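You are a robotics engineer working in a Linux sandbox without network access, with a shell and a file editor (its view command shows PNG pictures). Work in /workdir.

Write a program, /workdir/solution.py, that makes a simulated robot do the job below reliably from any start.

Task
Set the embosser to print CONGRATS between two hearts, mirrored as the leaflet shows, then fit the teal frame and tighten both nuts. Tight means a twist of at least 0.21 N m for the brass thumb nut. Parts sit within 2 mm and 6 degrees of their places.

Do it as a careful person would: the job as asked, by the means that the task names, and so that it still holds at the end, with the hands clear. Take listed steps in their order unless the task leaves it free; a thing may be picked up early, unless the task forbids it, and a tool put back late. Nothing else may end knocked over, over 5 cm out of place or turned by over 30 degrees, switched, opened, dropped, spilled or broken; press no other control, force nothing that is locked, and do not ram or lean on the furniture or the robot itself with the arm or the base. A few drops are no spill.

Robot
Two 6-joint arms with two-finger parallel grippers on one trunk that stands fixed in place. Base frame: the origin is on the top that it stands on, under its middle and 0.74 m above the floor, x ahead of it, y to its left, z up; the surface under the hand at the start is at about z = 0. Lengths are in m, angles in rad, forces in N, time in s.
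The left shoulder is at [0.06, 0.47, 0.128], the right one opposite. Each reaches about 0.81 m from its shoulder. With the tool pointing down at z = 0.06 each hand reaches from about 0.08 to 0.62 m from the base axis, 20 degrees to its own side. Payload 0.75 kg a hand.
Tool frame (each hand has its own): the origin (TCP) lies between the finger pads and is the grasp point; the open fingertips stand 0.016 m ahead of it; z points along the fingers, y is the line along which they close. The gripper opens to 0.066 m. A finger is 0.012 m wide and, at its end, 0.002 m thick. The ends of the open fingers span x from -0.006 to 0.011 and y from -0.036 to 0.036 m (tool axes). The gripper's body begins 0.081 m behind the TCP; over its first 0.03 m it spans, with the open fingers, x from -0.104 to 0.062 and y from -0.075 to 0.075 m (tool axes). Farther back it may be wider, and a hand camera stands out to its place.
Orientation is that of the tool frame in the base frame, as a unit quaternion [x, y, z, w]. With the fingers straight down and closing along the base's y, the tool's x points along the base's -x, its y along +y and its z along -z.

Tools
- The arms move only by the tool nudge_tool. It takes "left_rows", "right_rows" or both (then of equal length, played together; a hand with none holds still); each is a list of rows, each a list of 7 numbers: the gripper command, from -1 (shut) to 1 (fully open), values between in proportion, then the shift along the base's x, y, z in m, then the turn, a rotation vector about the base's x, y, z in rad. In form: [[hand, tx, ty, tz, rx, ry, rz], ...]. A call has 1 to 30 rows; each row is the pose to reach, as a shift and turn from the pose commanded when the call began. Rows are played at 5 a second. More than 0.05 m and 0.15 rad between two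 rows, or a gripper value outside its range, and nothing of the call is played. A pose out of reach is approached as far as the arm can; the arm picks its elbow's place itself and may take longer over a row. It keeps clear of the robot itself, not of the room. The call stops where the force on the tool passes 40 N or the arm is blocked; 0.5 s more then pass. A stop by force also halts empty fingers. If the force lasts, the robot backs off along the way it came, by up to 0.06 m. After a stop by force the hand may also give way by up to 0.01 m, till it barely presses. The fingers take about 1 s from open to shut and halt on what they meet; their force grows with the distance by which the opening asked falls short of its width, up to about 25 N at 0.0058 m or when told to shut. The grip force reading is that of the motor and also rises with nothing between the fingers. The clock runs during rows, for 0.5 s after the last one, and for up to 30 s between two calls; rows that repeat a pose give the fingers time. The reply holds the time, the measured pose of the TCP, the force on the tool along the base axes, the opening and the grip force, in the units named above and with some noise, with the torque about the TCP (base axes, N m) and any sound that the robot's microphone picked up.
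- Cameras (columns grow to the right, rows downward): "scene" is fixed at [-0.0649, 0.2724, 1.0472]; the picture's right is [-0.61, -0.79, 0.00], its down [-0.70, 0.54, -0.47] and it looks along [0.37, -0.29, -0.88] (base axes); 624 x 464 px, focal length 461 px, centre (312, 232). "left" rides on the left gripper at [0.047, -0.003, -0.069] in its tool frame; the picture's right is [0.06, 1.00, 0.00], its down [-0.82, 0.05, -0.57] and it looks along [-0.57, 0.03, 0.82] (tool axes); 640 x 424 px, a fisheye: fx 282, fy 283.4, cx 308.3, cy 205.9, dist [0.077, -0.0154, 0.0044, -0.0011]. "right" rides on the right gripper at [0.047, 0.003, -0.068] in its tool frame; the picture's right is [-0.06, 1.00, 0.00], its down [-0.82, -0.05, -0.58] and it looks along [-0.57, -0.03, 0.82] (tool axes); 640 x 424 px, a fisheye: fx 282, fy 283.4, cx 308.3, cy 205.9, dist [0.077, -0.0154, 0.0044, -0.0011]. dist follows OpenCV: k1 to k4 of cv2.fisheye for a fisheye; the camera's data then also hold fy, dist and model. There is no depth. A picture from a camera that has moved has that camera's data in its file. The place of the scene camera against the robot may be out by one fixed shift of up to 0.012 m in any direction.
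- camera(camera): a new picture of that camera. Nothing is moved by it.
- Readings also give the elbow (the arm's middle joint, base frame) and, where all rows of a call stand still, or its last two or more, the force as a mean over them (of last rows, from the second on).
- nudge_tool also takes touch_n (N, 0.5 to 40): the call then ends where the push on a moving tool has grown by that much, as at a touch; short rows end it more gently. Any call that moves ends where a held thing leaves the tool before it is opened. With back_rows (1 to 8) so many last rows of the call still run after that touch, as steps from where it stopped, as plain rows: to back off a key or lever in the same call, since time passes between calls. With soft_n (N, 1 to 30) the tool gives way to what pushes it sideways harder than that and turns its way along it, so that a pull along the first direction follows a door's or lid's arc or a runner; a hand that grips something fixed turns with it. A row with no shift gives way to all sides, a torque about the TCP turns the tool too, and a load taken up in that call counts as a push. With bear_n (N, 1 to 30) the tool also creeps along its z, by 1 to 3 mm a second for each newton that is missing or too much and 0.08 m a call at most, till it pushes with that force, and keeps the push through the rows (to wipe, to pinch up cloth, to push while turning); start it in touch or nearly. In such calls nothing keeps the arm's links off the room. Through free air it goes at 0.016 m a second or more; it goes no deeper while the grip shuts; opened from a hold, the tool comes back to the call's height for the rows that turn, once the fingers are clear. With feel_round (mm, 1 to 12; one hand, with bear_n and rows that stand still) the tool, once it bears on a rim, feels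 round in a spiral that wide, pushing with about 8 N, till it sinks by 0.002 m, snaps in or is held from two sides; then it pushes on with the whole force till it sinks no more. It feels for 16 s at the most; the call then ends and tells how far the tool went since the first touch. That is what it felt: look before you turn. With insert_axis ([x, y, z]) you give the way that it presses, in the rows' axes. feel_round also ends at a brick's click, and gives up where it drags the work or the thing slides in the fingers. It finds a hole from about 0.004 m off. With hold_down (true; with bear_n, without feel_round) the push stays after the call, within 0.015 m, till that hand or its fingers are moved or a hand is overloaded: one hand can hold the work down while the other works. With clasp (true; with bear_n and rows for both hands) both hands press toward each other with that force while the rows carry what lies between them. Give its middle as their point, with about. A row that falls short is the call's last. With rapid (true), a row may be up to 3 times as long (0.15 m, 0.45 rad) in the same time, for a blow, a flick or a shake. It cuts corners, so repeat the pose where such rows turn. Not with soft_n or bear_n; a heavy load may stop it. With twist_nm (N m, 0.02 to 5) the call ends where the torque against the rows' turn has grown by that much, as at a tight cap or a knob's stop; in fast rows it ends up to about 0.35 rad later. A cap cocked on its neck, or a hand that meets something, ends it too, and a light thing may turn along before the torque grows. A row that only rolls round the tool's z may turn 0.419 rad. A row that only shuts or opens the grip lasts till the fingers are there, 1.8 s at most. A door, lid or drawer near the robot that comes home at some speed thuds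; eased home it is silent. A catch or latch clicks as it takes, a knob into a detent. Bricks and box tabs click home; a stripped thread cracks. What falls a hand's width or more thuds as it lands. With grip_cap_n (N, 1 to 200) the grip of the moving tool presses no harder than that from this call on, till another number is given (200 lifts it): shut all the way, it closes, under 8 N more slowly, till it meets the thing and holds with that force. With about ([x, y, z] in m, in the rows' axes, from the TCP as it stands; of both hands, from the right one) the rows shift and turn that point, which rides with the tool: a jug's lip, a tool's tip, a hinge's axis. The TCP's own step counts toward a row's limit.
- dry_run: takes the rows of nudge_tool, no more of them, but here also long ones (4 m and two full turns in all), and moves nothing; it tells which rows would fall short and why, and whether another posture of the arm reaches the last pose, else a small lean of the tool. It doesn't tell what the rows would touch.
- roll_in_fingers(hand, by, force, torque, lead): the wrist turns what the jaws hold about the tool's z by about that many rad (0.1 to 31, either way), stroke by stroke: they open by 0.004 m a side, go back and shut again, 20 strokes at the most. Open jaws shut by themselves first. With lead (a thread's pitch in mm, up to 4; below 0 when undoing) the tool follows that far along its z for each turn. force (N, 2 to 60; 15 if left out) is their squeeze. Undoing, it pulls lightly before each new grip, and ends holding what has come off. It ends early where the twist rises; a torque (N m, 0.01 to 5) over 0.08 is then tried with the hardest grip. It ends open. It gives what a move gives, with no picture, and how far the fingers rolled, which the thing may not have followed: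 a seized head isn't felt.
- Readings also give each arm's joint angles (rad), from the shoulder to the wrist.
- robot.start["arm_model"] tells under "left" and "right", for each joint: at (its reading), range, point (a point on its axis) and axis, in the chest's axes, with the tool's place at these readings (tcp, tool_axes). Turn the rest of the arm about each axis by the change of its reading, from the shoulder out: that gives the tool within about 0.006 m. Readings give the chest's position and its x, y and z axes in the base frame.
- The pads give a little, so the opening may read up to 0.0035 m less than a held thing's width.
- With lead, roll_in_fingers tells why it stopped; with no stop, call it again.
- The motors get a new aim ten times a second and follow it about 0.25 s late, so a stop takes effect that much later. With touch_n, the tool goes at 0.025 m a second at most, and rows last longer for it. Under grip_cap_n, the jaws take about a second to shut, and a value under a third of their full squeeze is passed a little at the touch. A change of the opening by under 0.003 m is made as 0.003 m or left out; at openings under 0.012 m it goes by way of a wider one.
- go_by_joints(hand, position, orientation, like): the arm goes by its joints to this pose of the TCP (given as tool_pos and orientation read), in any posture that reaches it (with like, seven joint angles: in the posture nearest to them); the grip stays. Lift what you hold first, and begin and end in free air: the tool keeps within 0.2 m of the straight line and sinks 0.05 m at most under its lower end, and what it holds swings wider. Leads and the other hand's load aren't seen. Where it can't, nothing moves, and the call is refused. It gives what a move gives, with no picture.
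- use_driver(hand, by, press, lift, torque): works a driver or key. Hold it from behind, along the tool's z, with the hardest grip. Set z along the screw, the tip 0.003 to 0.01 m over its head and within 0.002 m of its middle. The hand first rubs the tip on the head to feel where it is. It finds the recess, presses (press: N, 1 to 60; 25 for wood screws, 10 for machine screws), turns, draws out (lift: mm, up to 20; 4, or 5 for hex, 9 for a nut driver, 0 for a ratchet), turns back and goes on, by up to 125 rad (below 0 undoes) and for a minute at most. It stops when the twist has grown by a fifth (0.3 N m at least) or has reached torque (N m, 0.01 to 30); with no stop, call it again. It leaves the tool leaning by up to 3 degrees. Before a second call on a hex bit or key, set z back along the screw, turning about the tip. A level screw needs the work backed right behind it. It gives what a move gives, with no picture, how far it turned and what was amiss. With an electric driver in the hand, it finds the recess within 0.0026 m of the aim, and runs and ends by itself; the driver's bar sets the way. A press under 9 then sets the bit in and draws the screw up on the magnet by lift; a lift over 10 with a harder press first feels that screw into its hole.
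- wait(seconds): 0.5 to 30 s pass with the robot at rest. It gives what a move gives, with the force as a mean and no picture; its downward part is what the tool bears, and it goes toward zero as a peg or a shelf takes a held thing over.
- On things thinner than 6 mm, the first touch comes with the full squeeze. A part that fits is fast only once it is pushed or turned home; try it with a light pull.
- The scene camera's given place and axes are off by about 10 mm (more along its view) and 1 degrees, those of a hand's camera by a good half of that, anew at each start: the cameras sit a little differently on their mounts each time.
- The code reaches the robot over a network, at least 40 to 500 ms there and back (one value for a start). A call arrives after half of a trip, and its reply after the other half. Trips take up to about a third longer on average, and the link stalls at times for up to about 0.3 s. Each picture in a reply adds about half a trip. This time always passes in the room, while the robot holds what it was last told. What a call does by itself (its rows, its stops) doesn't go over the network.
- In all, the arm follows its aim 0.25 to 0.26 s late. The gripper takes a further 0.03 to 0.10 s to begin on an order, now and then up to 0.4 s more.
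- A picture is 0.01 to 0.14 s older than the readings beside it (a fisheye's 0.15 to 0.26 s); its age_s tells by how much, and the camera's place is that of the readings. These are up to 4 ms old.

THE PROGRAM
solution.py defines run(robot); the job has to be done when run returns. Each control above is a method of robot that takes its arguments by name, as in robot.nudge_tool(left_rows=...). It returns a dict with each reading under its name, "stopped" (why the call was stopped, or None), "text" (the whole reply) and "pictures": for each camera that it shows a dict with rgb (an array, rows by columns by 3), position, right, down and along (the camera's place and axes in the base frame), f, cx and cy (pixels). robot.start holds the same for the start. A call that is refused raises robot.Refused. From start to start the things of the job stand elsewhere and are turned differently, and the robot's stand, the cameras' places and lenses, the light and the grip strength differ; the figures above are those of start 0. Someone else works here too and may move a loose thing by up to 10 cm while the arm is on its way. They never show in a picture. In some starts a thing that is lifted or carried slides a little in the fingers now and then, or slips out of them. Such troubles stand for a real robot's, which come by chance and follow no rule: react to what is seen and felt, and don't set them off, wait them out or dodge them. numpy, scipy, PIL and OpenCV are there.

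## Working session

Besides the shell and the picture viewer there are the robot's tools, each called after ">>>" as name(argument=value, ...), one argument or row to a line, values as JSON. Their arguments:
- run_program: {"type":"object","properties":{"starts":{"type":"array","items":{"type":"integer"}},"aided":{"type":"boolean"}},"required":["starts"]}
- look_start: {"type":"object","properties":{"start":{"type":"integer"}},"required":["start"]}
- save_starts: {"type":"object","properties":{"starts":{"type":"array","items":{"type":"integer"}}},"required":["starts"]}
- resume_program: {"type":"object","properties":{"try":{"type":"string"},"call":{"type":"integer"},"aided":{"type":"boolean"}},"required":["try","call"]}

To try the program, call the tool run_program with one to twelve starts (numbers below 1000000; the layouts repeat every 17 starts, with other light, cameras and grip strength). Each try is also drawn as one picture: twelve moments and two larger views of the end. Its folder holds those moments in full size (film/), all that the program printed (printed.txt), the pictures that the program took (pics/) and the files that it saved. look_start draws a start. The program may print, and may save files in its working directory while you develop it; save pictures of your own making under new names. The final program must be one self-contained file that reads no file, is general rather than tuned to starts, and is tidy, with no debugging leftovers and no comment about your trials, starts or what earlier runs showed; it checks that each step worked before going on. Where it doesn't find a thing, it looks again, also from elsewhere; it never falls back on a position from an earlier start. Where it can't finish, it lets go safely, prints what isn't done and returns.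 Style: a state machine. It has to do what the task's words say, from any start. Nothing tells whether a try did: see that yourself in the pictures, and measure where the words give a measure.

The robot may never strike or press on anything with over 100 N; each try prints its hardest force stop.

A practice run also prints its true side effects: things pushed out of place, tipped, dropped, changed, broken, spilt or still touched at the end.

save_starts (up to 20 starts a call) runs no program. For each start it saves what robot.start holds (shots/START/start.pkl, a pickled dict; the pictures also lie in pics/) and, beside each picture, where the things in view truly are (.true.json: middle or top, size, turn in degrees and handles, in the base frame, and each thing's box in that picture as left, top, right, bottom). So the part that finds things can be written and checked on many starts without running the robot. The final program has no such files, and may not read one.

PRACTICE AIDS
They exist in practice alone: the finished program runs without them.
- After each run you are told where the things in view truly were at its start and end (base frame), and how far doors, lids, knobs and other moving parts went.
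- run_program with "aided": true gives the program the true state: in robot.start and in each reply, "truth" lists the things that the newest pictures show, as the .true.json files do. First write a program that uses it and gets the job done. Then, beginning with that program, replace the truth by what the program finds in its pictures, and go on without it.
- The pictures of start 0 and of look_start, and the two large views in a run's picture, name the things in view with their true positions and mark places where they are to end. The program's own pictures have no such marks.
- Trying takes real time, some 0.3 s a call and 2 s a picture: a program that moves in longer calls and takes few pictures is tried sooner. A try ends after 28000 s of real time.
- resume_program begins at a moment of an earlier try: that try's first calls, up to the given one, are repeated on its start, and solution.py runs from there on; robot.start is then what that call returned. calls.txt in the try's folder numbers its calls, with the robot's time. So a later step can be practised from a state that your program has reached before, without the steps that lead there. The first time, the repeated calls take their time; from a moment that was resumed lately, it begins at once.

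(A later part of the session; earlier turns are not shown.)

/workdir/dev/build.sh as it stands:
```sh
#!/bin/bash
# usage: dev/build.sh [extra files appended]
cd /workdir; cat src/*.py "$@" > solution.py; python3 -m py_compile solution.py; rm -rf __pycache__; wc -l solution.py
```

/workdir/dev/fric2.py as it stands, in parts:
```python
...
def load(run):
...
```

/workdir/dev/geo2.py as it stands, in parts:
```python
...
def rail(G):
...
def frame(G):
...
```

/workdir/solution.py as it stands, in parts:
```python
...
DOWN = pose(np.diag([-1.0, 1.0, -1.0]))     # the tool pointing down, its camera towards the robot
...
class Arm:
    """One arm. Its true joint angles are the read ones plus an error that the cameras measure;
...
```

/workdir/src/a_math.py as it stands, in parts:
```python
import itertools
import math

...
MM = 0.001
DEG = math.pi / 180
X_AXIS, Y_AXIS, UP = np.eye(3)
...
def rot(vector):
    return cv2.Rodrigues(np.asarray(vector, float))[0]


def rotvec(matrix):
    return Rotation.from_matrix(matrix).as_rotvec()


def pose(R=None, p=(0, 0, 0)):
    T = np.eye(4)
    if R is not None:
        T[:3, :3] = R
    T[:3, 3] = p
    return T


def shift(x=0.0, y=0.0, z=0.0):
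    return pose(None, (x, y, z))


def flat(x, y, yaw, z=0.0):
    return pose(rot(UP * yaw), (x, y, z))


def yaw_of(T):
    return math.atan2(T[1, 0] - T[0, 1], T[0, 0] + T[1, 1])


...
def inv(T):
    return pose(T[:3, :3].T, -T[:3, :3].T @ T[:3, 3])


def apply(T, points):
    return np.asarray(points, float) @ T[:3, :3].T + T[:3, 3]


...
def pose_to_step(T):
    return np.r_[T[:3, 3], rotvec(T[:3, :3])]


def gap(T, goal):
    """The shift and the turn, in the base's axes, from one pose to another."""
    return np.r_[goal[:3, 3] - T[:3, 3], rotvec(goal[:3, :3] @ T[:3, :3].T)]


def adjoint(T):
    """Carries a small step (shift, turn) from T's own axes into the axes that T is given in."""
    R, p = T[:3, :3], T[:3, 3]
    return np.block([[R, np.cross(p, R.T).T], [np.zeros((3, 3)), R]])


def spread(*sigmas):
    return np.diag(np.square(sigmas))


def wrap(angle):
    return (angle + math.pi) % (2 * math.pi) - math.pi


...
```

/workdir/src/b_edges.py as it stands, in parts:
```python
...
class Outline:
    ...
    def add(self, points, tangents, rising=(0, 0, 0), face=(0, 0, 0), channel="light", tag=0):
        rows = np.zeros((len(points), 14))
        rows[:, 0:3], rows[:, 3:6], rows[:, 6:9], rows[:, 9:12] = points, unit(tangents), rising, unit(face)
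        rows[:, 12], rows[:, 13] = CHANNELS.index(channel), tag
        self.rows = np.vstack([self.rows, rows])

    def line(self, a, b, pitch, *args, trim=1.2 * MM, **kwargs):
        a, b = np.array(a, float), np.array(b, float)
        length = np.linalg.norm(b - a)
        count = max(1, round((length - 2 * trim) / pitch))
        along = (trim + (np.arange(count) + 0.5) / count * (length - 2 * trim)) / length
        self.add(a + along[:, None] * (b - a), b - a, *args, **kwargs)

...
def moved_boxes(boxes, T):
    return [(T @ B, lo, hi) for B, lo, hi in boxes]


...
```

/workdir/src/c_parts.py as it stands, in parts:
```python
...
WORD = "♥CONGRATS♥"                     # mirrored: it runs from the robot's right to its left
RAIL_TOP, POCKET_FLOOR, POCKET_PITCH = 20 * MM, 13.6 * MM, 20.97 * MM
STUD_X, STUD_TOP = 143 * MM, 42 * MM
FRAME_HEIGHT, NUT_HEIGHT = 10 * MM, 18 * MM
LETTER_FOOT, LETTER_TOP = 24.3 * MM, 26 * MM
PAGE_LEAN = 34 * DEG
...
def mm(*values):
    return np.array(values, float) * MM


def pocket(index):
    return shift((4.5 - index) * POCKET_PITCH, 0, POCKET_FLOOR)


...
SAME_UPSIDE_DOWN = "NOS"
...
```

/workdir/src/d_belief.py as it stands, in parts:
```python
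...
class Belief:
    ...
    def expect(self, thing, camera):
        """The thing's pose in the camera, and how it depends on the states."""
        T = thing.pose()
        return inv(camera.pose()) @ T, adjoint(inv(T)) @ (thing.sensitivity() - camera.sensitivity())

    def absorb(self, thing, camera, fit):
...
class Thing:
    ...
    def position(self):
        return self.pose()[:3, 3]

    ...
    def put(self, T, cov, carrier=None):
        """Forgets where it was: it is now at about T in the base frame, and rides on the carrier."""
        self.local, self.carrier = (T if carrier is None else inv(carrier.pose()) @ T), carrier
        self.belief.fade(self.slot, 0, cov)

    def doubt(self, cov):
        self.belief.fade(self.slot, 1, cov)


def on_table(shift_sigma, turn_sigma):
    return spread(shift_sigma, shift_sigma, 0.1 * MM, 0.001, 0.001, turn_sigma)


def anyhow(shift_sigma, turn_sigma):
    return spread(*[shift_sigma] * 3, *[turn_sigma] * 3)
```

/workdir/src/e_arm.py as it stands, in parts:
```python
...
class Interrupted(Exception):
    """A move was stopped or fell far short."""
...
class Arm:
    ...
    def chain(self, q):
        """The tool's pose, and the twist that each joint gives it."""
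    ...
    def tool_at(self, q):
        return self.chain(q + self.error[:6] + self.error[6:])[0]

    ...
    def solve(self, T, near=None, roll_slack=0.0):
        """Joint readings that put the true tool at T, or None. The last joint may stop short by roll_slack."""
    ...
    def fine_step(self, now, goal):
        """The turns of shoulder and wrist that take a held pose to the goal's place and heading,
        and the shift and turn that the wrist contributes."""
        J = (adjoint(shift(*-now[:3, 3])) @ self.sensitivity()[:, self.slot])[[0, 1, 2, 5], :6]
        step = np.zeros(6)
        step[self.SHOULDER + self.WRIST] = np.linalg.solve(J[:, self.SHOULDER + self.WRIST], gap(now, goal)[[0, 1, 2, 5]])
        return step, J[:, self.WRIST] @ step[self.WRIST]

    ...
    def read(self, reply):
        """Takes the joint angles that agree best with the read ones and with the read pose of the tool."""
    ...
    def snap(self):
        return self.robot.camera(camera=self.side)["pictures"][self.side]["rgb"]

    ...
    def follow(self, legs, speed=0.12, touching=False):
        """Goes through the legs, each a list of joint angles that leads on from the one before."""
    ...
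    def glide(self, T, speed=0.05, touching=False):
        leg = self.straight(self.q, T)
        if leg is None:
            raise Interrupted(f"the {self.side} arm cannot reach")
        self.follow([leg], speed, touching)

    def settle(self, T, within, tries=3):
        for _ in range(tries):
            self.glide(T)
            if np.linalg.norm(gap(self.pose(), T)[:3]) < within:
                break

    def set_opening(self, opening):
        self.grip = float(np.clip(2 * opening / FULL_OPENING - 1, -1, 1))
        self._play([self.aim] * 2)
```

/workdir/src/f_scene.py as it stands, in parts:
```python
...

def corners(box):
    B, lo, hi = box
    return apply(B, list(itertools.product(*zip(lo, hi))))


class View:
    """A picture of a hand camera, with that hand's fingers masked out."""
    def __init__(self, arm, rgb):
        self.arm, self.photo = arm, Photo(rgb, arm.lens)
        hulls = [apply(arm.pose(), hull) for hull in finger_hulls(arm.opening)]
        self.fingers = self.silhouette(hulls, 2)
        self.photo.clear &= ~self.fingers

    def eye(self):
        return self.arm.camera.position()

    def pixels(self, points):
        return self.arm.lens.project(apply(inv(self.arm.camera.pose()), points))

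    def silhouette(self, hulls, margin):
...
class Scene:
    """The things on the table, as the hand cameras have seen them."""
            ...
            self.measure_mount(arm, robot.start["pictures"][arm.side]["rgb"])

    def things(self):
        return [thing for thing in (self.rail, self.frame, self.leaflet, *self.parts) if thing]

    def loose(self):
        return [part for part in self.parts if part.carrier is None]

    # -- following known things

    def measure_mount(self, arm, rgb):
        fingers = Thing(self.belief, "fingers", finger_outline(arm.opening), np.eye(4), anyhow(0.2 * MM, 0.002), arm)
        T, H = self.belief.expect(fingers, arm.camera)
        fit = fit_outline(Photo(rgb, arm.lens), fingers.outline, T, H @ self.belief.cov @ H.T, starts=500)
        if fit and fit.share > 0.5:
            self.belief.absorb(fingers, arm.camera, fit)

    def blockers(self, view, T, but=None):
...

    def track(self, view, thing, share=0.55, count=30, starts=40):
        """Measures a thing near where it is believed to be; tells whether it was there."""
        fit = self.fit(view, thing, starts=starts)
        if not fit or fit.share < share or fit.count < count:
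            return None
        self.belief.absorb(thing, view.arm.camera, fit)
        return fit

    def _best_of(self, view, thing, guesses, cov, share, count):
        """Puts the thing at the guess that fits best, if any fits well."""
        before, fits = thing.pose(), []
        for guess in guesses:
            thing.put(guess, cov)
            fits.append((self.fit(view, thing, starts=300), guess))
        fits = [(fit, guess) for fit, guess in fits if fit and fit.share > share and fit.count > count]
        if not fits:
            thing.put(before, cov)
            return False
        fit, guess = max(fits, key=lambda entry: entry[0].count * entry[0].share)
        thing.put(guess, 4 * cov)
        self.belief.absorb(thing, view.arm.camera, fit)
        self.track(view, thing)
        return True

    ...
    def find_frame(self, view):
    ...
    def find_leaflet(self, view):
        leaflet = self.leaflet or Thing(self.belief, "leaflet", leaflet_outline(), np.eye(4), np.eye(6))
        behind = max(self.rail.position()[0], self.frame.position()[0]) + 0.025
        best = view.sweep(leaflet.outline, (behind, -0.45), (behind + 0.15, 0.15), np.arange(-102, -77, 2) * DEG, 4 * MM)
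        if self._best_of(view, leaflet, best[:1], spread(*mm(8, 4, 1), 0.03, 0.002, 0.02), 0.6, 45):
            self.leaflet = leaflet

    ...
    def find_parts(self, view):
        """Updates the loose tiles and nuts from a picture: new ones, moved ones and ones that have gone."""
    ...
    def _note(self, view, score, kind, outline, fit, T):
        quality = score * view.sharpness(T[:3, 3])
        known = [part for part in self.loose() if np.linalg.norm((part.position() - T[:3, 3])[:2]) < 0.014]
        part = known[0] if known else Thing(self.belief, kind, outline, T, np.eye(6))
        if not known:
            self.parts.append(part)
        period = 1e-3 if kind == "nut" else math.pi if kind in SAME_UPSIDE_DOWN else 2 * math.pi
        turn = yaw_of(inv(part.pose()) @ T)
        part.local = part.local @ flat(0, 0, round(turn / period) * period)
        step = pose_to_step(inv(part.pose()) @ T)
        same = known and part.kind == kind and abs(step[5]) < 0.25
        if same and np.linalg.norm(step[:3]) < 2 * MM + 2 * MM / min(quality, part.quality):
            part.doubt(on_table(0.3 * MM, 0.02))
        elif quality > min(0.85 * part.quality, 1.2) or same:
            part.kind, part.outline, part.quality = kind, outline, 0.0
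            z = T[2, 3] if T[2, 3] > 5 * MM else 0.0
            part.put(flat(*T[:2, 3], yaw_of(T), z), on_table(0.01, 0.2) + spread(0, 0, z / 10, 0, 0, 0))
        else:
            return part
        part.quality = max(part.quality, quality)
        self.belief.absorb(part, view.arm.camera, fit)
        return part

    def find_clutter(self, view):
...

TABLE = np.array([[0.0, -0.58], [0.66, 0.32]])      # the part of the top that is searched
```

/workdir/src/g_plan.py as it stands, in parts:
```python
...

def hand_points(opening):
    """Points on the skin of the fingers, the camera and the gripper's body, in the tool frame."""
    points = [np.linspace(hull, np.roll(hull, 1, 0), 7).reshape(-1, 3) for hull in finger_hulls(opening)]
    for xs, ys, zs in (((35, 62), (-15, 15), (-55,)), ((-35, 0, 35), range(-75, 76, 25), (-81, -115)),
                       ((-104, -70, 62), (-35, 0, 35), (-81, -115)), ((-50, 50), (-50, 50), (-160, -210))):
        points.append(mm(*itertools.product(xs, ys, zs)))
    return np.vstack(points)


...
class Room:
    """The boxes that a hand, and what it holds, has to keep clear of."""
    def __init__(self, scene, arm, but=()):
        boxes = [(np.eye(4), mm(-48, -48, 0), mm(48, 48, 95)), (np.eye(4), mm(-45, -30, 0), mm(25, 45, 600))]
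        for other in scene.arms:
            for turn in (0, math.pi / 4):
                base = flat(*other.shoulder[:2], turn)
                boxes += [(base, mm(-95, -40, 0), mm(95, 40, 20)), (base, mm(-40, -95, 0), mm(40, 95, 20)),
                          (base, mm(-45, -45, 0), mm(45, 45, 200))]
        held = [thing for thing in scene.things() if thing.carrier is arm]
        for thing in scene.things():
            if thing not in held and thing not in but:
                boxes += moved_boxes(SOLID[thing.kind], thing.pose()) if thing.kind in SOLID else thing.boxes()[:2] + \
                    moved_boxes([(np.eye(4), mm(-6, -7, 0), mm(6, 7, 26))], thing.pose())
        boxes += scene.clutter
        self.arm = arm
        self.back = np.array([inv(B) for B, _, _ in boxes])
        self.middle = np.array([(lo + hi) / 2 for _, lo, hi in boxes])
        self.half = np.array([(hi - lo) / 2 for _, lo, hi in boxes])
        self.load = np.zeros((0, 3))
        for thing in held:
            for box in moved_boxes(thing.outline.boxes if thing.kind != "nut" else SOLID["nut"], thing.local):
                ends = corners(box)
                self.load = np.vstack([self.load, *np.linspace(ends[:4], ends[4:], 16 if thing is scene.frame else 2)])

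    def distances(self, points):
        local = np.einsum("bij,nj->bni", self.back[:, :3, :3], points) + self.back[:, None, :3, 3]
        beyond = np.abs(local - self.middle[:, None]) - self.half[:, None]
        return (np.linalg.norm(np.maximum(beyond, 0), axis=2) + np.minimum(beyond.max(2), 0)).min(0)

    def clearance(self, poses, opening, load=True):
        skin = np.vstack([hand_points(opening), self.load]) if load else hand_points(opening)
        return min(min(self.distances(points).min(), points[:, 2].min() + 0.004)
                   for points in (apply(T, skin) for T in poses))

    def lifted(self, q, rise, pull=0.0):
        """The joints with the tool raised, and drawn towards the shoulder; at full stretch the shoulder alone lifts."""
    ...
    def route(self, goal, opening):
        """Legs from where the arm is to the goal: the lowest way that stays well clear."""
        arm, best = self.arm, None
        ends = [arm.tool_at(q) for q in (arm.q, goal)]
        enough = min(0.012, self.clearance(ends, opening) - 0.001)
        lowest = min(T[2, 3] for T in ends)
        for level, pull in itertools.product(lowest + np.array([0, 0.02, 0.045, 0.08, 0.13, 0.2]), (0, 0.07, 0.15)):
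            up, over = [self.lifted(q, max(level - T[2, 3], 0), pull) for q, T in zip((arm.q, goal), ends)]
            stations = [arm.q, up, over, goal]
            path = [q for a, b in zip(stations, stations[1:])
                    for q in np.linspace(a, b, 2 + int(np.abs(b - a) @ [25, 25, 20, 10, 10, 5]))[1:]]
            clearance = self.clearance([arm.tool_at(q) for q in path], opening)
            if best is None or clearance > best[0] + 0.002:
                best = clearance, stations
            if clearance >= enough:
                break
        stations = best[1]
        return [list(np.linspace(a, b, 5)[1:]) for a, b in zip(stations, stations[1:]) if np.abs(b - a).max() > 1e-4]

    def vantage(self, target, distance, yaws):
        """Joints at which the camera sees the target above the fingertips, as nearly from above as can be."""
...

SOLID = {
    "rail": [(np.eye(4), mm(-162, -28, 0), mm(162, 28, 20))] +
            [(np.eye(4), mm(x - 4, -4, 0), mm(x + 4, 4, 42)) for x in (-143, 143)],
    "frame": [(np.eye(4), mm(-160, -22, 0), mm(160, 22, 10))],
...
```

View /workdir/dev/a.png

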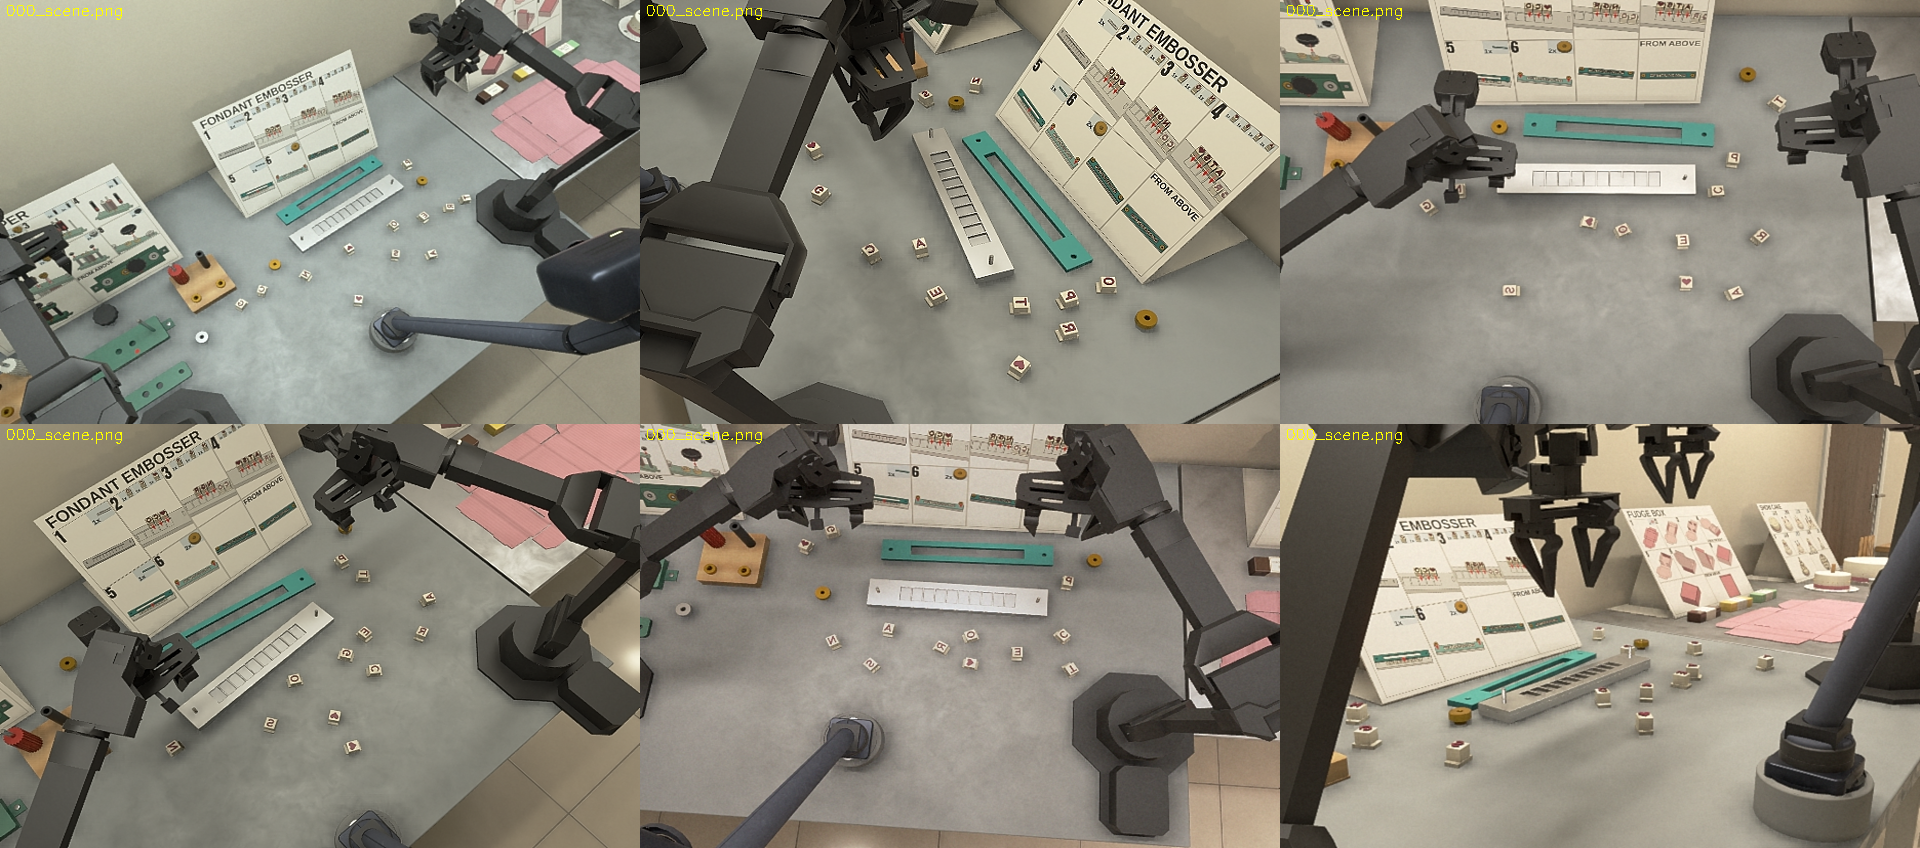

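```bash
cd /workdir && python3 - <<'E'
s=open('src/a_math.py').read()
s=s.replace("import itertools\n","import enum\nimport itertools\n")
open('src/a_math.py','w').write(s)

s=open('src/f_scene.py').read()
old=s[s.index("    def track(self"):s.index("    def _best_of")]
s=s.replace(old,'''    def track(self, view, thing, stray=0.0, share=0.55, count=30):
        """Measures a thing near where it is believed to be, from where it may have strayed; gives the fit, if any."""
        fit = view.attempts[thing] = self.fit(view, thing, stray, 80)
        if not fit or fit.share < share or fit.count < count:
            return None
        T, H = self.belief.expect(thing, view.arm.camera)
        surprise = pose_to_step(inv(T) @ fit.T)
        if surprise @ np.linalg.solve(H @ self.belief.cov @ H.T + anyhow(0.15 * MM, 0.003), surprise) > 25:
            thing.doubt(stray)
        self.belief.absorb(thing, view.arm.camera, fit)
        view.seen.add(thing)
        return fit

    def observe(self, arm):
        """Takes a picture and brings everything that it shows up to date."""
        view = View(arm, arm.snap())
        for thing in self.things():
            if thing.carrier in self.arms:
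                self.track(view, thing, SLIDE, share=0.5)
            elif thing in (self.rail, self.frame):
                self.track(view, thing, on_table(2 * MM, 0.01))
        if self.rail:
            self.find_parts(view)
        return view

''')
s=s.replace('''        self.photo.clear &= ~self.fingers
''','''        self.photo.clear &= ~self.fingers
        self.seen, self.attempts = set(), {}

    def misses(self, thing):
        """Whether the thing should have shown clearly, and did not."""
        fit = self.attempts.get(thing)
        return thing not in self.seen and fit is not None and len(fit.error) > 80 and fit.share < 0.4
''')
s=s.replace('''            part.put(flat(*T[:2, 3], yaw_of(T), z), on_table(0.01, 0.2) + spread(0, 0, z / 10, 0, 0, 0))
        else:
            return part
''','''            part.put(flat(*T[:2, 3], yaw_of(T), z), on_table(0.01, 0.2) + spread(0, 0, z / 10, 0, 0, 0))
        else:
            return part
        view.seen.add(part)
''')
s=s.replace('''

TABLE = np.array([[0.0, -0.58], [0.66, 0.32]])      # the part of the top that is searched
''','')
s=s.replace('''def corners(box):''','''TABLE = np.array([[0.0, -0.7], [0.66, 0.32]])       # the part of the top that is searched
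SLIDE = spread(*mm(2, 0.5, 2), 0.02, 0.06, 0.02)    # how a thing may move between the fingers


def corners(box):''')
open('src/f_scene.py','w').write(s)

s=open('src/g_plan.py').read()
solid=s[s.index("\n\nSOLID = {"):]
s=s.replace(solid,"")
s=s.replace('''def hand_points(opening):''','''PAGE = pose(rot(X_AXIS * (math.pi / 2 - PAGE_LEAN + 0.05)))
SOLID = {
    "rail": [(np.eye(4), mm(-162, -28, 0), mm(162, 28, 20))] +
            [(np.eye(4), mm(x - 4, -4, 0), mm(x + 4, 4, 42)) for x in (-143, 143)],
    "frame": [(np.eye(4), mm(-160, -22, 0), mm(160, 22, 10))],
    "nut": [(flat(0, 0, turn), mm(-13, -8, 0), mm(13, 8, 18)) for turn in np.arange(4) * math.pi / 4],
    # with the leaflet go the wall behind it and the leaflets of the next workplaces
    "leaflet": [(PAGE, mm(a, -30, -150), mm(b, 315, 0)) for a, b in ((-213, 213), (420, 950), (-950, -420))] +
               [(np.eye(4), mm(-1200, 185, 0), mm(1200, 500, 900))],
}
TILE_SOLID = [(np.eye(4), mm(-8.7, -9.4, 0), mm(8.7, 9.4, 26)), (np.eye(4), mm(-8.8, -13.6, 0), mm(8.8, 13.6, 3.6))]
HAND_SOLID = [(np.eye(4), mm(-104, -75, -260), mm(62, 75, -81)), (np.eye(4), mm(-25, -60, -81), mm(62, 60, -40)),
              (np.eye(4), mm(-21, -45, -40), mm(19, 45, 16))]


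def hand_points(opening):''')
old=s[s.index("        held = [thing"):s.index("        boxes += scene.clutter")]
s=s.replace(old,'''            if other is not arm:
                boxes += moved_boxes(HAND_SOLID, other.pose())
        held = [thing for thing in scene.things() if thing.carrier is arm]
        for thing in scene.things():
            if thing not in held and thing not in but:
                boxes += moved_boxes(SOLID.get(thing.kind, TILE_SOLID), thing.pose())
''')
s=s.replace('''moved_boxes(thing.outline.boxes if thing.kind != "nut" else SOLID["nut"], thing.local)''','''moved_boxes(SOLID.get(thing.kind, TILE_SOLID), thing.local)''')
s=s.replace('''16 if thing is scene.frame else 2''','''40 if thing is scene.frame else 2''')
s=s.replace('''    def clearance(self, poses, opening, load=True):
        skin = np.vstack([hand_points(opening), self.load]) if load else hand_points(opening)
        return min(min(self.distances(points).min(), points[:, 2].min() + 0.004)
''','''    def clearance(self, poses, opening, floor=-0.02):
        """The least distance of the hand and its load from the boxes, and from a level floor."""
        skin = np.vstack([hand_points(opening), self.load])
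        return min(min(self.distances(points).min(), points[:, 2].min() - floor)
''')
s=s.replace('''self.clearance(ends, opening) - 0.001)''','''self.clearance(ends, opening, LETTER_TOP) - 0.001)''')
s=s.replace('''for q in path], opening)''','''for q in path], opening, LETTER_TOP)''')
open('src/g_plan.py','w').write(s)
E
cat > src/h_steps.py <<'E'


# ---------------------------------------------------------------- the steps, and how to grip for them

HOVER = 45 * MM


class Step:
    """One part to be fitted.

    homes: the poses on the rail that count; mouth: how far above its home it begins to engage;
    key points: those that have to be within the slack of their places by then.
    """

    def __init__(self, name, kind, homes, mouth, key_points, slack):
        self.name, self.kind, self.homes = name, kind, homes
        self.mouth, self.key_points, self.slack = mouth, np.array(key_points), slack
        self.part, self.done, self.tries = None, False, 0


def list_steps():
    half_turns = [np.eye(4), flat(0, 0, math.pi)]
    steps = [Step(f"tile {index + 1} ({'heart' if letter == '♥' else letter})", letter,
                  [pocket(index) @ turn for turn in half_turns[:1 + (letter in SAME_UPSIDE_DOWN)]],
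                  RAIL_TOP - POCKET_FLOOR, mm(*itertools.product((-9, 9), (-14, 14))), 0.5 * MM)
             for index, letter in enumerate(WORD)]
    steps.append(Step("the frame", "frame", [shift(z=RAIL_TOP) @ turn for turn in half_turns],
                      STUD_TOP - RAIL_TOP, mm((-143, 0), (143, 0)), 0.55 * MM))
    for side, x in (("right", STUD_X), ("left", -STUD_X)):
        steps.append(Step(f"the {side} nut", "nut",
                          [flat(x, 0, turn, RAIL_TOP + FRAME_HEIGHT) for turn in np.arange(12) * 30 * DEG],
                          STUD_TOP - RAIL_TOP - FRAME_HEIGHT, mm((0, 0)), 0.5 * MM))
    return steps


class Jaws:
    """How a kind of part is gripped: its width, the openings to come with, where the pads go, and from which sides."""

    def __init__(self, width, openings, height, offset, turns):
        self.width, self.openings = width * MM, mm(*openings)
        self.height, self.offset, self.turns = height * MM, offset * MM, np.array(turns) * DEG

    def holds(self, leans):
        """The poses of the tool in the part's axes, each with its lean about the line that the fingers close on."""
        for lean, turn in itertools.product(leans, self.turns):
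            yield flat(0, 0, turn, self.height + abs(lean) * 6 * MM) @ pose(rot(Y_AXIS * lean)) @ \
                shift(self.offset, 0, 12 * MM) @ DOWN, lean


TILE_JAWS = Jaws(18.5, (38, 32, 27), 15, 2.5, (0, 90, 180, 270))
JAWS = {"frame": Jaws(44, (58, 52), 6.5, 2.5, (0, 180)), "nut": Jaws(28, (46, 40, 35), 10, 0, range(0, 360, 20))}


class Grip:
    def __init__(self, arm, q, hold, opening, direct, cost):
        self.arm, self.q, self.hold, self.opening, self.direct, self.cost = arm, q, hold, opening, direct, cost


def strain(q):
    """A cost for a nearly straight elbow, and for a wrist that is rolled nearly to its stop."""
    return 12 * max(0.85 - q[2], 0) + 3 * max(abs(q[5]) - 2.8, 0)


def best_home(scene, step, arm, hold):
    """The cost of fitting a part that is held so, and the home to take it to; None if the arm cannot.
    The camera should look along the rail: over its empty pockets, or from its end."""
    options = []
    for home in step.homes:
        q = arm.solve(scene.rail.pose() @ home @ hold)
        heading = yaw_of(home @ hold @ DOWN)
        if q is not None and (step.kind == "nut" or abs(math.sin(heading)) < 0.3):
            wanted = math.pi if step.kind == "nut" and home[0, 3] > 0 else 0
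            options.append((strain(q) + abs(wrap(heading - wanted)), home))
    return min(options, key=lambda option: option[0], default=None)


def plan_grip(scene, step, T, but, leans=(0, 12, -12, 23, -23, 34, -34), shun=()):
    """The best grip on a part that stands at T. A direct one takes it home; any other takes it to a better place."""
    jaws, best = JAWS.get(step.kind, TILE_JAWS), None
    for arm in scene.arms:
        room = Room(scene, arm, but)
        for hold, lean in jaws.holds(np.array(leans) * DEG):
            if best and best.cost < 12 + 8 * abs(lean) and lean:
                break
            q = arm.solve(T @ hold, roll_slack=0.13)
            if q is None:
                continue
            finish = best_home(scene, step, arm, hold) if not lean else None
            cost = strain(q) + 8 * abs(lean) + (finish[0] if finish else 12)
            cost += 0.15 * abs(q[5] - arm.q[5]) + sum(
                15 for tool in shun if np.linalg.norm(gap(tool, arm.tool_at(q)) * [1, 1, 1, 0.02, 0.02, 0.02]) < 0.008)
            if best and cost > best.cost:
                continue
            way = [arm.tool_at(joints) for joints in np.linspace(q, room.lifted(q, HOVER), 4)]
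            for rank, opening in enumerate(jaws.openings):
                clearance = room.clearance(way, opening)
                total = cost + 0.6 * rank + 0.5 * max(7 - clearance / MM, 0) + 4 * max(2.5 - clearance / MM, 0)
                if clearance > 0 and (best is None or total < best.cost):
                    best = Grip(arm, q, hold, opening, finish is not None, total)
    return best


def plan_relay(scene, step, arm, part):
    """A free place on the table where the arm can set the part down, and from which a direct grip takes it home."""
    room, hold = Room(scene, arm, [part]), inv(part.local)
    opening = JAWS.get(step.kind, TILE_JAWS).openings[1]
    spots = np.array([(x, y, 0.005) for x in np.arange(0.14, 0.5, 0.015) for y in np.arange(-0.35, 0.12, 0.015)])
    spots = spots[np.linalg.norm((spots - arm.shoulder)[:, :2], axis=1) < 0.66]
    costs = np.linalg.norm(spots - part.position(), axis=1) + 10 * np.maximum(0.05 - room.distances(spots), 0)
    for other in scene.arms:
        costs += 4 * np.maximum(np.linalg.norm((spots - other.shoulder)[:, :2], axis=1) - 0.55, 0)
    found = []
    for spot in spots[np.argsort(costs)[:240:3]]:
        for turn in np.array([0, 45, -45, 90, -90, 135, -135, 180]) * DEG:
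            T = flat(*spot[:2], yaw_of(part.pose()) + turn)
            q = arm.solve(T @ hold)
            if q is None or strain(q) > 2 or room.clearance([T @ hold, shift(z=HOVER) @ T @ hold], opening) < 8 * MM:
                continue
            grip = plan_grip(scene, step, T, [part], leans=(0,))
            if grip and grip.direct:
                found.append((grip.cost + strain(q) + 0.2 * abs(turn), T))
                if found[-1][0] < 2 or len(found) > 12:
                    return min(found, key=lambda entry: entry[0])[1]
    return min(found, key=lambda entry: entry[0])[1] if found else None
E
cat > src/i_job.py <<'E'


# ---------------------------------------------------------------- the job

State = enum.Enum("State", "FIND_RAIL SURVEY CHOOSE SEARCH APPROACH GRIP RELAY CARRY SEAT RELEASE TIGHTEN "
                           "CHECK RECOVER FINISH DONE")

OVERVIEWS = [(0.39, -0.17, 0.36), (0.33, -0.15, 0.3), (0.33, -0.3, 0.33), (0.3, -0.05, 0.33), (0.42, -0.22, 0.3)]
LOOKOUTS = {"right": [(0.3, -0.15), (0.18, -0.08), (0.07, -0.2), (0.2, -0.33), (0.3, -0.52), (0.38, -0.4),
                      (0.52, -0.48)],
            "left": [(0.36, -0.05), (0.48, 0.1), (0.35, 0.15), (0.22, 0.1), (0.1, 0.12)]}


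class Job:
    """The state machine: each state is a method that gives the next state."""

    def __init__(self, robot):
        self.robot, self.scene = robot, Scene(robot)
        self.right, self.left = self.scene.arms
        self.steps = list_steps()
        self.state = State.FIND_RAIL
        self.step = self.part = self.grip = self.home = None
        self.arm = self.right
        self.parked = set()
        self.surveyed = False
        self.lookouts, self.search_round = [], 0
        self.last_seen = None
        self.shunned = []                   # poses of the tool at which a grip has failed
        self.mishaps = 0
        self.trouble = None

    def run(self):
        while self.state is not State.DONE:
            try:
                self.state = getattr(self, self.state.name.lower())()
            except (Interrupted, self.robot.Refused) as reason:
                print(f"{self.state.name}: {reason}")
                self.state = State.DONE if self.state is State.FINISH else State.RECOVER

    def give_up(self, trouble):
        self.trouble = trouble
        return State.FINISH

    # -- moving about

    def room(self, arm=None):
        return Room(self.scene, arm or self.arm)

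    def holding(self):
        return self.part is not None and self.part.carrier is self.arm

    def travel(self, arm, q):
        if q is None:
            raise Interrupted(f"the {arm.side} arm cannot reach")
        self.parked.discard(arm)
        arm.follow(self.room(arm).route(q, arm.opening))

    def rise(self, arm, height=HOVER):
        arm.follow([list(np.linspace(arm.q, self.room(arm).lifted(arm.q, height), 4)[1:])], 0.06, touching=True)

    def park(self, arm):
        if arm not in self.parked:
            self.travel(arm, arm.solve(flat(0.3, arm.shoulder[1], 0, 0.27) @ DOWN))
            self.parked.add(arm)

    def take_turn(self, arm):
        """Gives the table to one arm."""
        self.park(self.left if arm is self.right else self.right)
        self.arm = arm

    def look_from_afar(self, arm, target, distance, yaws=(0,)):
        q = self.room(arm).vantage(np.array([*target[:2], 0]), distance, yaws)
        if q is None:
            return None
        self.travel(arm, q)
        view = self.scene.observe(arm)
        if self.scene.rail and not self.scene.leaflet:
            self.scene.find_leaflet(view)
        return view

    # -- finding things

    def find_rail(self):
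        """Finds the rail, the frame and the leaflet: at first, and again if one of them has been moved."""
        scene, found = self.scene, set()
        if not self.holding():
            self.take_turn(self.right)
        for x, y, distance in OVERVIEWS:
            view = self.look_from_afar(self.arm, (x, y), distance)
            if view is None:
                continue
            if scene.frame and scene.frame.carrier or scene.frame in view.seen or scene.find_frame(view):
                found.add("frame")
            if scene.rail in view.seen or "frame" in found and scene.find_rail(view):
                found.add("rail")
            if len(found) == 2 and not scene.leaflet:
                scene.find_leaflet(view)
            if len(found) == 2 and scene.leaflet:
                return State.CHOOSE if self.surveyed else State.SURVEY
        return self.give_up("the rail, the frame or the leaflet was not found")

    def survey(self):
        for arm in self.scene.arms:
            self.take_turn(arm)
            for target in LOOKOUTS[arm.side]:
                view = self.look_from_afar(arm, target, 0.27)
                if view:
                    self.scene.track(view, self.scene.leaflet)
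                    self.scene.find_clutter(view)
        self.surveyed = True
        return State.CHOOSE

    def search(self):
        """Looks for the step's part from one more place: near where it was last seen, then farther, then closer up."""
        if not self.lookouts:
            self.search_round += 1
            if self.search_round > 3:
                return self.give_up(f"the part for {self.step.name} was not found")
            jitter = (self.search_round - 1) * 0.05 * np.array([(-1) ** self.search_round, 1])
            self.lookouts = [target + jitter for side in LOOKOUTS.values() for target in side]
            if self.last_seen is not None:
                self.lookouts += [self.last_seen[:2] + 0.07 * np.array(way) for way in
                                  ((0, 0), (1, 0), (-1, 0), (0, 1), (0, -1))]
                self.lookouts.sort(key=lambda target: np.linalg.norm(target - self.last_seen[:2]))
        target = self.lookouts.pop(0)
        self.take_turn(self.left if target[1] > 0.03 else self.right)
        yaws = np.roll([0, -1.2, 1.2], 1 - self.search_round)
        self.look_from_afar(self.arm, target, 0.22 if self.search_round == 1 else 0.18, yaws)
        return State.CHOOSE

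    # -- fetching

    def choose(self):
        scene = self.scene
        if self.holding():
            return State.CARRY if self.grip.direct else State.RELAY
        step = next((step for step in self.steps if not step.done), None)
        if step is None:
            return State.CHECK
        if step is not self.step:
            self.step, self.last_seen, self.shunned = step, None, []
        if step.tries > 12:
            return self.give_up(f"{step.name} could not be fitted")
        parts = [scene.frame] if step.kind == "frame" else [part for part in scene.loose() if part.kind == step.kind]
        if not parts:
            return State.SEARCH
        self.lookouts, self.search_round = [], 0
        home = apply(scene.rail.pose(), step.homes[0][:3, 3])
        plans = [(plan_grip(scene, step, part.pose(), [part], shun=self.shunned), part) for part in parts]
        plans = [(grip.cost + 3 * np.linalg.norm(part.position() - home), grip, part) for grip, part in plans if grip]
        if not plans:
            return self.give_up(f"the part for {step.name} cannot be gripped where it is")
        _, self.grip, self.part = min(plans, key=lambda plan: plan[0])
        return State.APPROACH

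    def approach(self):
        """Hovers over the part, and makes sure that it is still there."""
        grip, part = self.grip, self.part
        self.take_turn(grip.arm)
        self.step.tries += 0.5
        self.last_seen = part.position()
        grip.arm.set_opening(grip.opening)
        self.travel(grip.arm, self.room().lifted(grip.q, HOVER))
        view = self.scene.observe(grip.arm)
        if part not in view.seen:
            if part is self.scene.frame:
                return State.FIND_RAIL
            self.scene.forget(part)
            return State.CHOOSE
        if part.kind != self.step.kind:
            return State.CHOOSE
        q = grip.arm.solve(part.pose() @ grip.hold, grip.q, roll_slack=0.13)
        if q is None or np.abs(q - grip.q).max() > 0.15 or np.linalg.norm(part.position() - self.last_seen) > 0.015 or \
                Room(self.scene, grip.arm, [part]).clearance([grip.arm.tool_at(q)], grip.opening) < 0:
            return State.CHOOSE
        grip.q = q
        return State.GRIP

    def grip_(self):
        arm, part, step = self.arm, self.part, self.step
        step.tries += 0.5
        goal = arm.tool_at(self.grip.q)
        self.shunned.append(goal)
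        arm.follow([list(np.linspace(arm.q, self.room().lifted(self.grip.q, 0.02), 3)[1:]), [self.grip.q]], 0.05)
        if np.linalg.norm(gap(arm.pose(), goal)[:3]) > 1.2 * MM:
            arm.settle(goal, 1.2 * MM)
        arm.set_opening(0)
        if abs(arm.opening - JAWS.get(step.kind, TILE_JAWS).width + 1.5 * MM) > 3.5 * MM:
            arm.set_opening(self.grip.opening)
            self.rise(arm)
            return State.CHOOSE
        self.shunned.pop()
        # the pads centre the part between them and square it up
        local = inv(arm.pose()) @ part.pose()
        square = inv(self.grip.hold)
        pitch = rotvec(local[:3, :3] @ square[:3, :3].T)[1]
        local = pose(rot(Y_AXIS * pitch) @ square[:3, :3], local[:3, 3] * (1, 0, 1))
        sides = adjoint(inv(pose(local[:3, :3])))
        part.put(arm.pose() @ local, sides @ spread(*mm(1, 0.4, 1), 0.008, 0.015, 0.008) @ sides.T, arm)
        self.rise(arm)
        return State.CHOOSE

    def relay(self):
        """Sets the part down where it can be gripped in the way that fitting it needs."""
        arm, part = self.arm, self.part
        spot = plan_relay(self.scene, self.step, arm, part)
        if spot is None:
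            return self.give_up(f"there is no free place to set down the part for {self.step.name}")
        q = arm.solve(spot @ inv(part.local))
        self.travel(arm, self.room().lifted(q, HOVER))
        self.scene.observe(arm)
        if self.room().distances(apply(spot, [5 * MM * UP]))[0] < 0.025:
            self.step.tries += 0.5
            return State.RELAY
        self.set_down(spot)
        return State.CHOOSE

    def set_down(self, spot):
        arm, part = self.arm, self.part
        arm.glide(shift(z=5 * MM) @ spot @ inv(part.local))
        arm.glide(shift(z=-1 * MM) @ spot @ inv(part.local), 0.02, touching=True)
        T = part.pose()
        arm.set_opening(JAWS.get(self.step.kind, TILE_JAWS).openings[1])
        part.put(flat(*T[:2, 3], yaw_of(T)), on_table(2 * MM, 0.05))
        self.rise(arm)

    # -- fitting

    def place(self, height):
        """The pose of the part at some height over its home."""
        return self.scene.rail.pose() @ shift(z=height) @ self.home

    def height(self):
        """How high the part's highest key point is over its home."""
        points = np.c_[self.step.key_points, np.zeros(len(self.step.key_points))]
        return apply(inv(self.place(0)) @ self.part.pose(), points)[:, 2].max()

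    def carry(self):
        arm, part, step, scene = self.arm, self.part, self.step, self.scene
        finish = best_home(scene, step, arm, inv(part.local))
        if finish is None:
            self.grip.direct = False
            return State.RELAY
        self.home = finish[1]
        q = arm.solve(self.place(step.mouth) @ inv(part.local))
        self.travel(arm, q if q is None else self.room().lifted(q, 0.03))
        view = scene.observe(arm)
        if not view.seen & {scene.rail, scene.frame if scene.frame.carrier is scene.rail else None}:
            step.tries += 1
            return State.FIND_RAIL
        return State.SEAT

    def line_up(self, offset):
        """Trims the wrist until the shoulder alone would take the part into the mouth."""
        arm, step = self.arm, self.step
        for _ in range(8):
            goal = self.place(step.mouth) @ shift(*offset)
            if step.kind == "nut":
                goal[:3, :3] = self.part.pose()[:3, :3]
            turns, (x, y, _, yaw) = arm.fine_step(self.part.pose(), goal)
            points = step.key_points @ goal[:2, :2].T
            misses = ((x, y) + yaw * points[:, ::-1] * (-1, 1)) @ goal[:2, :2]
            if np.abs(misses).max() < step.slack:
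                return True
            if np.abs(turns[arm.WRIST]).max() > 0.03:
                return False
            arm.turn_joints(turns, arm.WRIST)
        return np.abs(misses).max() < 2 * step.slack

    def sink_to(self, height):
        """Moves the part up or down by the shoulder alone, which keeps it in line."""
        arm = self.arm
        lever = (adjoint(shift(*-self.part.position())) @ arm.chain(arm.q)[1])[2, 1]
        arm.turn_joints(np.eye(6)[1] * (height - self.height()) / lever, arm.SHOULDER, touching=True)

    def seat(self):
        arm, part, step, scene = self.arm, self.part, self.step, self.scene
        step.tries += 0.5
        for attempt in range(10):
            arm.glide(self.place(step.mouth + 4.5 * MM) @ inv(part.local), 0.04)
            scene.observe(arm)
            offset = 0.25 * MM * max(attempt - 1, 0) ** 0.7 * np.array([math.cos(2.4 * attempt), math.sin(2.4 * attempt)])
            if self.height() < step.mouth + 1 * MM or not self.line_up(offset):
                continue
            if step.kind == "nut":
                self.sink_to(step.mouth - 3 * MM)
                return State.TIGHTEN
            for depth in (3.5 * MM, 5 * MM):
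                self.sink_to(step.mouth - depth)
                if self.height() < step.mouth - 2.2 * MM:
                    return State.RELEASE
            scene.rail.doubt(on_table(0.5 * MM, 0.004))
            self.sink_to(step.mouth + 4 * MM)
        self.grip.direct = False
        self.rise(arm)
        return State.RELAY

    def release(self):
        """Lowers the engaged part all the way, lets go, and looks whether it is home."""
        arm, part, step, scene = self.arm, self.part, self.step, self.scene
        if step.mouth > 0.01:
            arm.glide(self.place(1 * MM) @ inv(part.local), 0.015, touching=True)
        self.sink_to(0)
        arm.set_opening(JAWS.get(step.kind, TILE_JAWS).openings[1])
        scene.rail.doubt(on_table(0.5 * MM, 0.004))
        part.put(self.place(0), spread(*mm(0.6, 0.6, 0.3), 0.005, 0.005, 0.03), scene.rail)
        self.rise(arm)
        view = scene.observe(arm)
        if part is not scene.frame:
            scene.track(view, part, anyhow(2 * MM, 0.08))
        if part in view.seen and self.height() < 1.5 * MM:
            step.part, step.done = part, True
        else:
            scene.forget(part)
        return State.CHOOSE

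    def tighten(self):
        return self.give_up("tighten")

    def check(self):
        return State.FINISH

    # -- when things go wrong

    def recover(self):
        """After a stop: notes whether the part is still in the fingers, and gets the hand into free air."""
        arm, part = self.arm, self.part
        self.mishaps += 1
        if self.mishaps > 25:
            return self.give_up("too many moves were stopped")
        if self.holding() and arm.opening < 10 * MM:
            self.last_seen = part.position()
            self.scene.forget(part)
        if arm.pose()[2, 3] < 0.09:
            self.rise(arm)
        return State.CHOOSE if self.surveyed else State.FIND_RAIL

    def finish(self):
        for step in self.steps:
            if not step.done:
                print(f"not done: {step.name}")
        if self.trouble:
            print(self.trouble)
        return State.DONE
E
python3 - <<'E'
s=open('/workdir/src/i_job.py').read()
s=s.replace("State.GRIP","State.GRASP").replace("APPROACH GRIP ","APPROACH GRASP ").replace("def grip_(","def grasp(")
open('/workdir/src/i_job.py','w').write(s)
s=open('/workdir/src/f_scene.py').read()
s=s.replace('''    # -- following known things
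''','''    def forget(self, thing):
        """The thing is not where it was believed to be."""
        if thing in self.parts:
            self.parts.remove(thing)
        thing.put(flat(*thing.position()[:2], yaw_of(thing.pose())), on_table(0.01, 0.05))

    # -- following known things
''')
open('/workdir/src/f_scene.py','w').write(s)
E
cat > src/z_run.py <<'E'


def run(robot):
    Job(robot).run()
E
cat > dev/rec.py <<'E'

# ---- development harness
import pickle, time, traceback, sys, os, io
np.set_printoptions(precision=2, suppress=True, linewidth=200)
class Recorder:
    def __init__(s, robot):
        s._r = robot; s.start = robot.start; s.Refused = robot.Refused; s.log = [("start", {}, robot.start)]; s.clock = 0; s.n = 0; s.now = robot.start.get("truth", [])
    def __getattr__(s, name):
        f = getattr(s._r, name)
        def call(**k):
            r = f(**k); s.clock = r.get("clock", s.clock); s.n += 1; s.last = r
            c = dict(r); c["pictures"] = {n: {**p, "rgb": cv2.imencode(".png", p["rgb"])[1]} for n, p in r.get("pictures", {}).items()}
            s.log.append((name, k, c))
            if r.get("truth"): s.now = r["truth"]
            return r
        return call
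    def save(s): pickle.dump(s.log, open("log.pkl", "wb"))
class _P(pickle.Pickler):
    def persistent_id(s, o):
        if isinstance(o, Recorder): return ("robot",)
        if isinstance(o, enum.Enum): return ("state", o.name)
        if isinstance(o, type) and globals().get(o.__name__) is o: return ("class", o.__name__)
        if id(o) in s.shared: return ("shared", s.shared[id(o)])
class _U(pickle.Unpickler):
    def persistent_load(s, p):
        return s.robot if p[0] == "robot" else State[p[1]] if p[0] == "state" else s.shared[p[1]] if p[0] == "shared" else globals()[p[1]]
def _shared(job): return [job.scene.glyphs, job.scene.templates, job.right.lens, job.left.lens] + [g.outline for g in job.scene.glyphs.values()]
def _dump(o, name, shared=()):
    p = _P(open(name, "wb")); p.shared = {id(x): i for i, x in enumerate(shared)}; p.dump(o)
def _load(name, robot, shared=()):
    u = _U(open(name, "rb")); u.robot = robot; u.shared = shared; return u.load()
def load_job(folder, n, robot): return _load(f"{folder}/ck/{n:04d}.pkl", robot, _load(f"{folder}/ck/shared.pkl", robot))
LOG = None
def say(*a): print(*a, file=LOG, flush=True)
def instrument(robot):
    obs = Scene.observe
    def observe(s, arm):
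        v = obs(s, arm)
        _dump(JOB, f"ck/p{robot.n:04d}.pkl", _shared(JOB)) if os.environ.get("CKPICS") else None
        say(f"   pic {robot.n}", arm.side, " ".join(f"{t.kind}:{f.count}/{len(f.error)}" + ("" if t in v.seen else "!") for t, f in v.attempts.items() if f), "parts", "".join(p.kind[0] if p not in v.seen else "[" + p.kind[0] + "]" for p in s.loose()),
            *(["held", pose_to_step(inv(JOB.grip.hold @ JOB.part.local) ) * 1e3] if JOB.holding() else []))
        return v
    Scene.observe = observe
    tj = Arm.turn_joints
    def turn_joints(s, step, joints, touching=False):
        q = s.q; tj(s, step, joints, touching)
        say(f"   turn {robot.n}", (step * 1e3)[joints], "got", (s.q - q) * 1e3, *(["at", pose_to_step(inv(JOB.place(0)) @ JOB.part.pose()) * 1e3] if JOB.holding() else []))
    Arm.turn_joints = turn_joints
    for st in State:
        name = st.name.lower()
        if not hasattr(Job, name): continue
        def wrapped(s, f=getattr(Job, name), name=name):
            _dump(s, f"ck/{robot.n:04d}.pkl", _shared(s)) if not os.path.exists(f"ck/{robot.n:04d}.pkl") else None
            t = time.process_time(); say(f"{robot.n} t={robot.clock:.0f} {name}", s.step.name if s.step else "", s.arm.side)
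            r = f(s)
            if name == "choose" and r is State.APPROACH: say("   grip", s.grip.arm.side, s.part.position() * 1e3, "direct", s.grip.direct, "cost %.1f" % s.grip.cost, "open", s.grip.opening, "q", s.grip.q, "cpu %.1f" % (time.process_time() - t))
            if name == "grasp": say("   opening", s.arm.opening)
            if name == "release": say("   done", s.step.done, pose_to_step(inv(s.place(0)) @ s.part.pose()) * 1e3)
            return r
        setattr(Job, name, wrapped)
def run(robot):
    global JOB, LOG
    robot = Recorder(robot); os.makedirs("ck", exist_ok=True); LOG = open("trace.txt", "w")
    try:
        if RESUME: JOB = load_job(*RESUME, robot); robot.n = RESUME[1]
        else: JOB = Job(robot)
        _dump(_shared(JOB), "ck/shared.pkl"); instrument(robot)
        (globals().get("experiment") or Job.run)(JOB)
        print("errors", [a.error[:6] / DEG for a in JOB.scene.arms], "clock", robot.clock)
    except Exception: traceback.print_exc(file=sys.stdout)
    finally: robot.save()
RESUME = None
E
dev/build.sh dev/rec.py
```

```text
1804 solution.py
```

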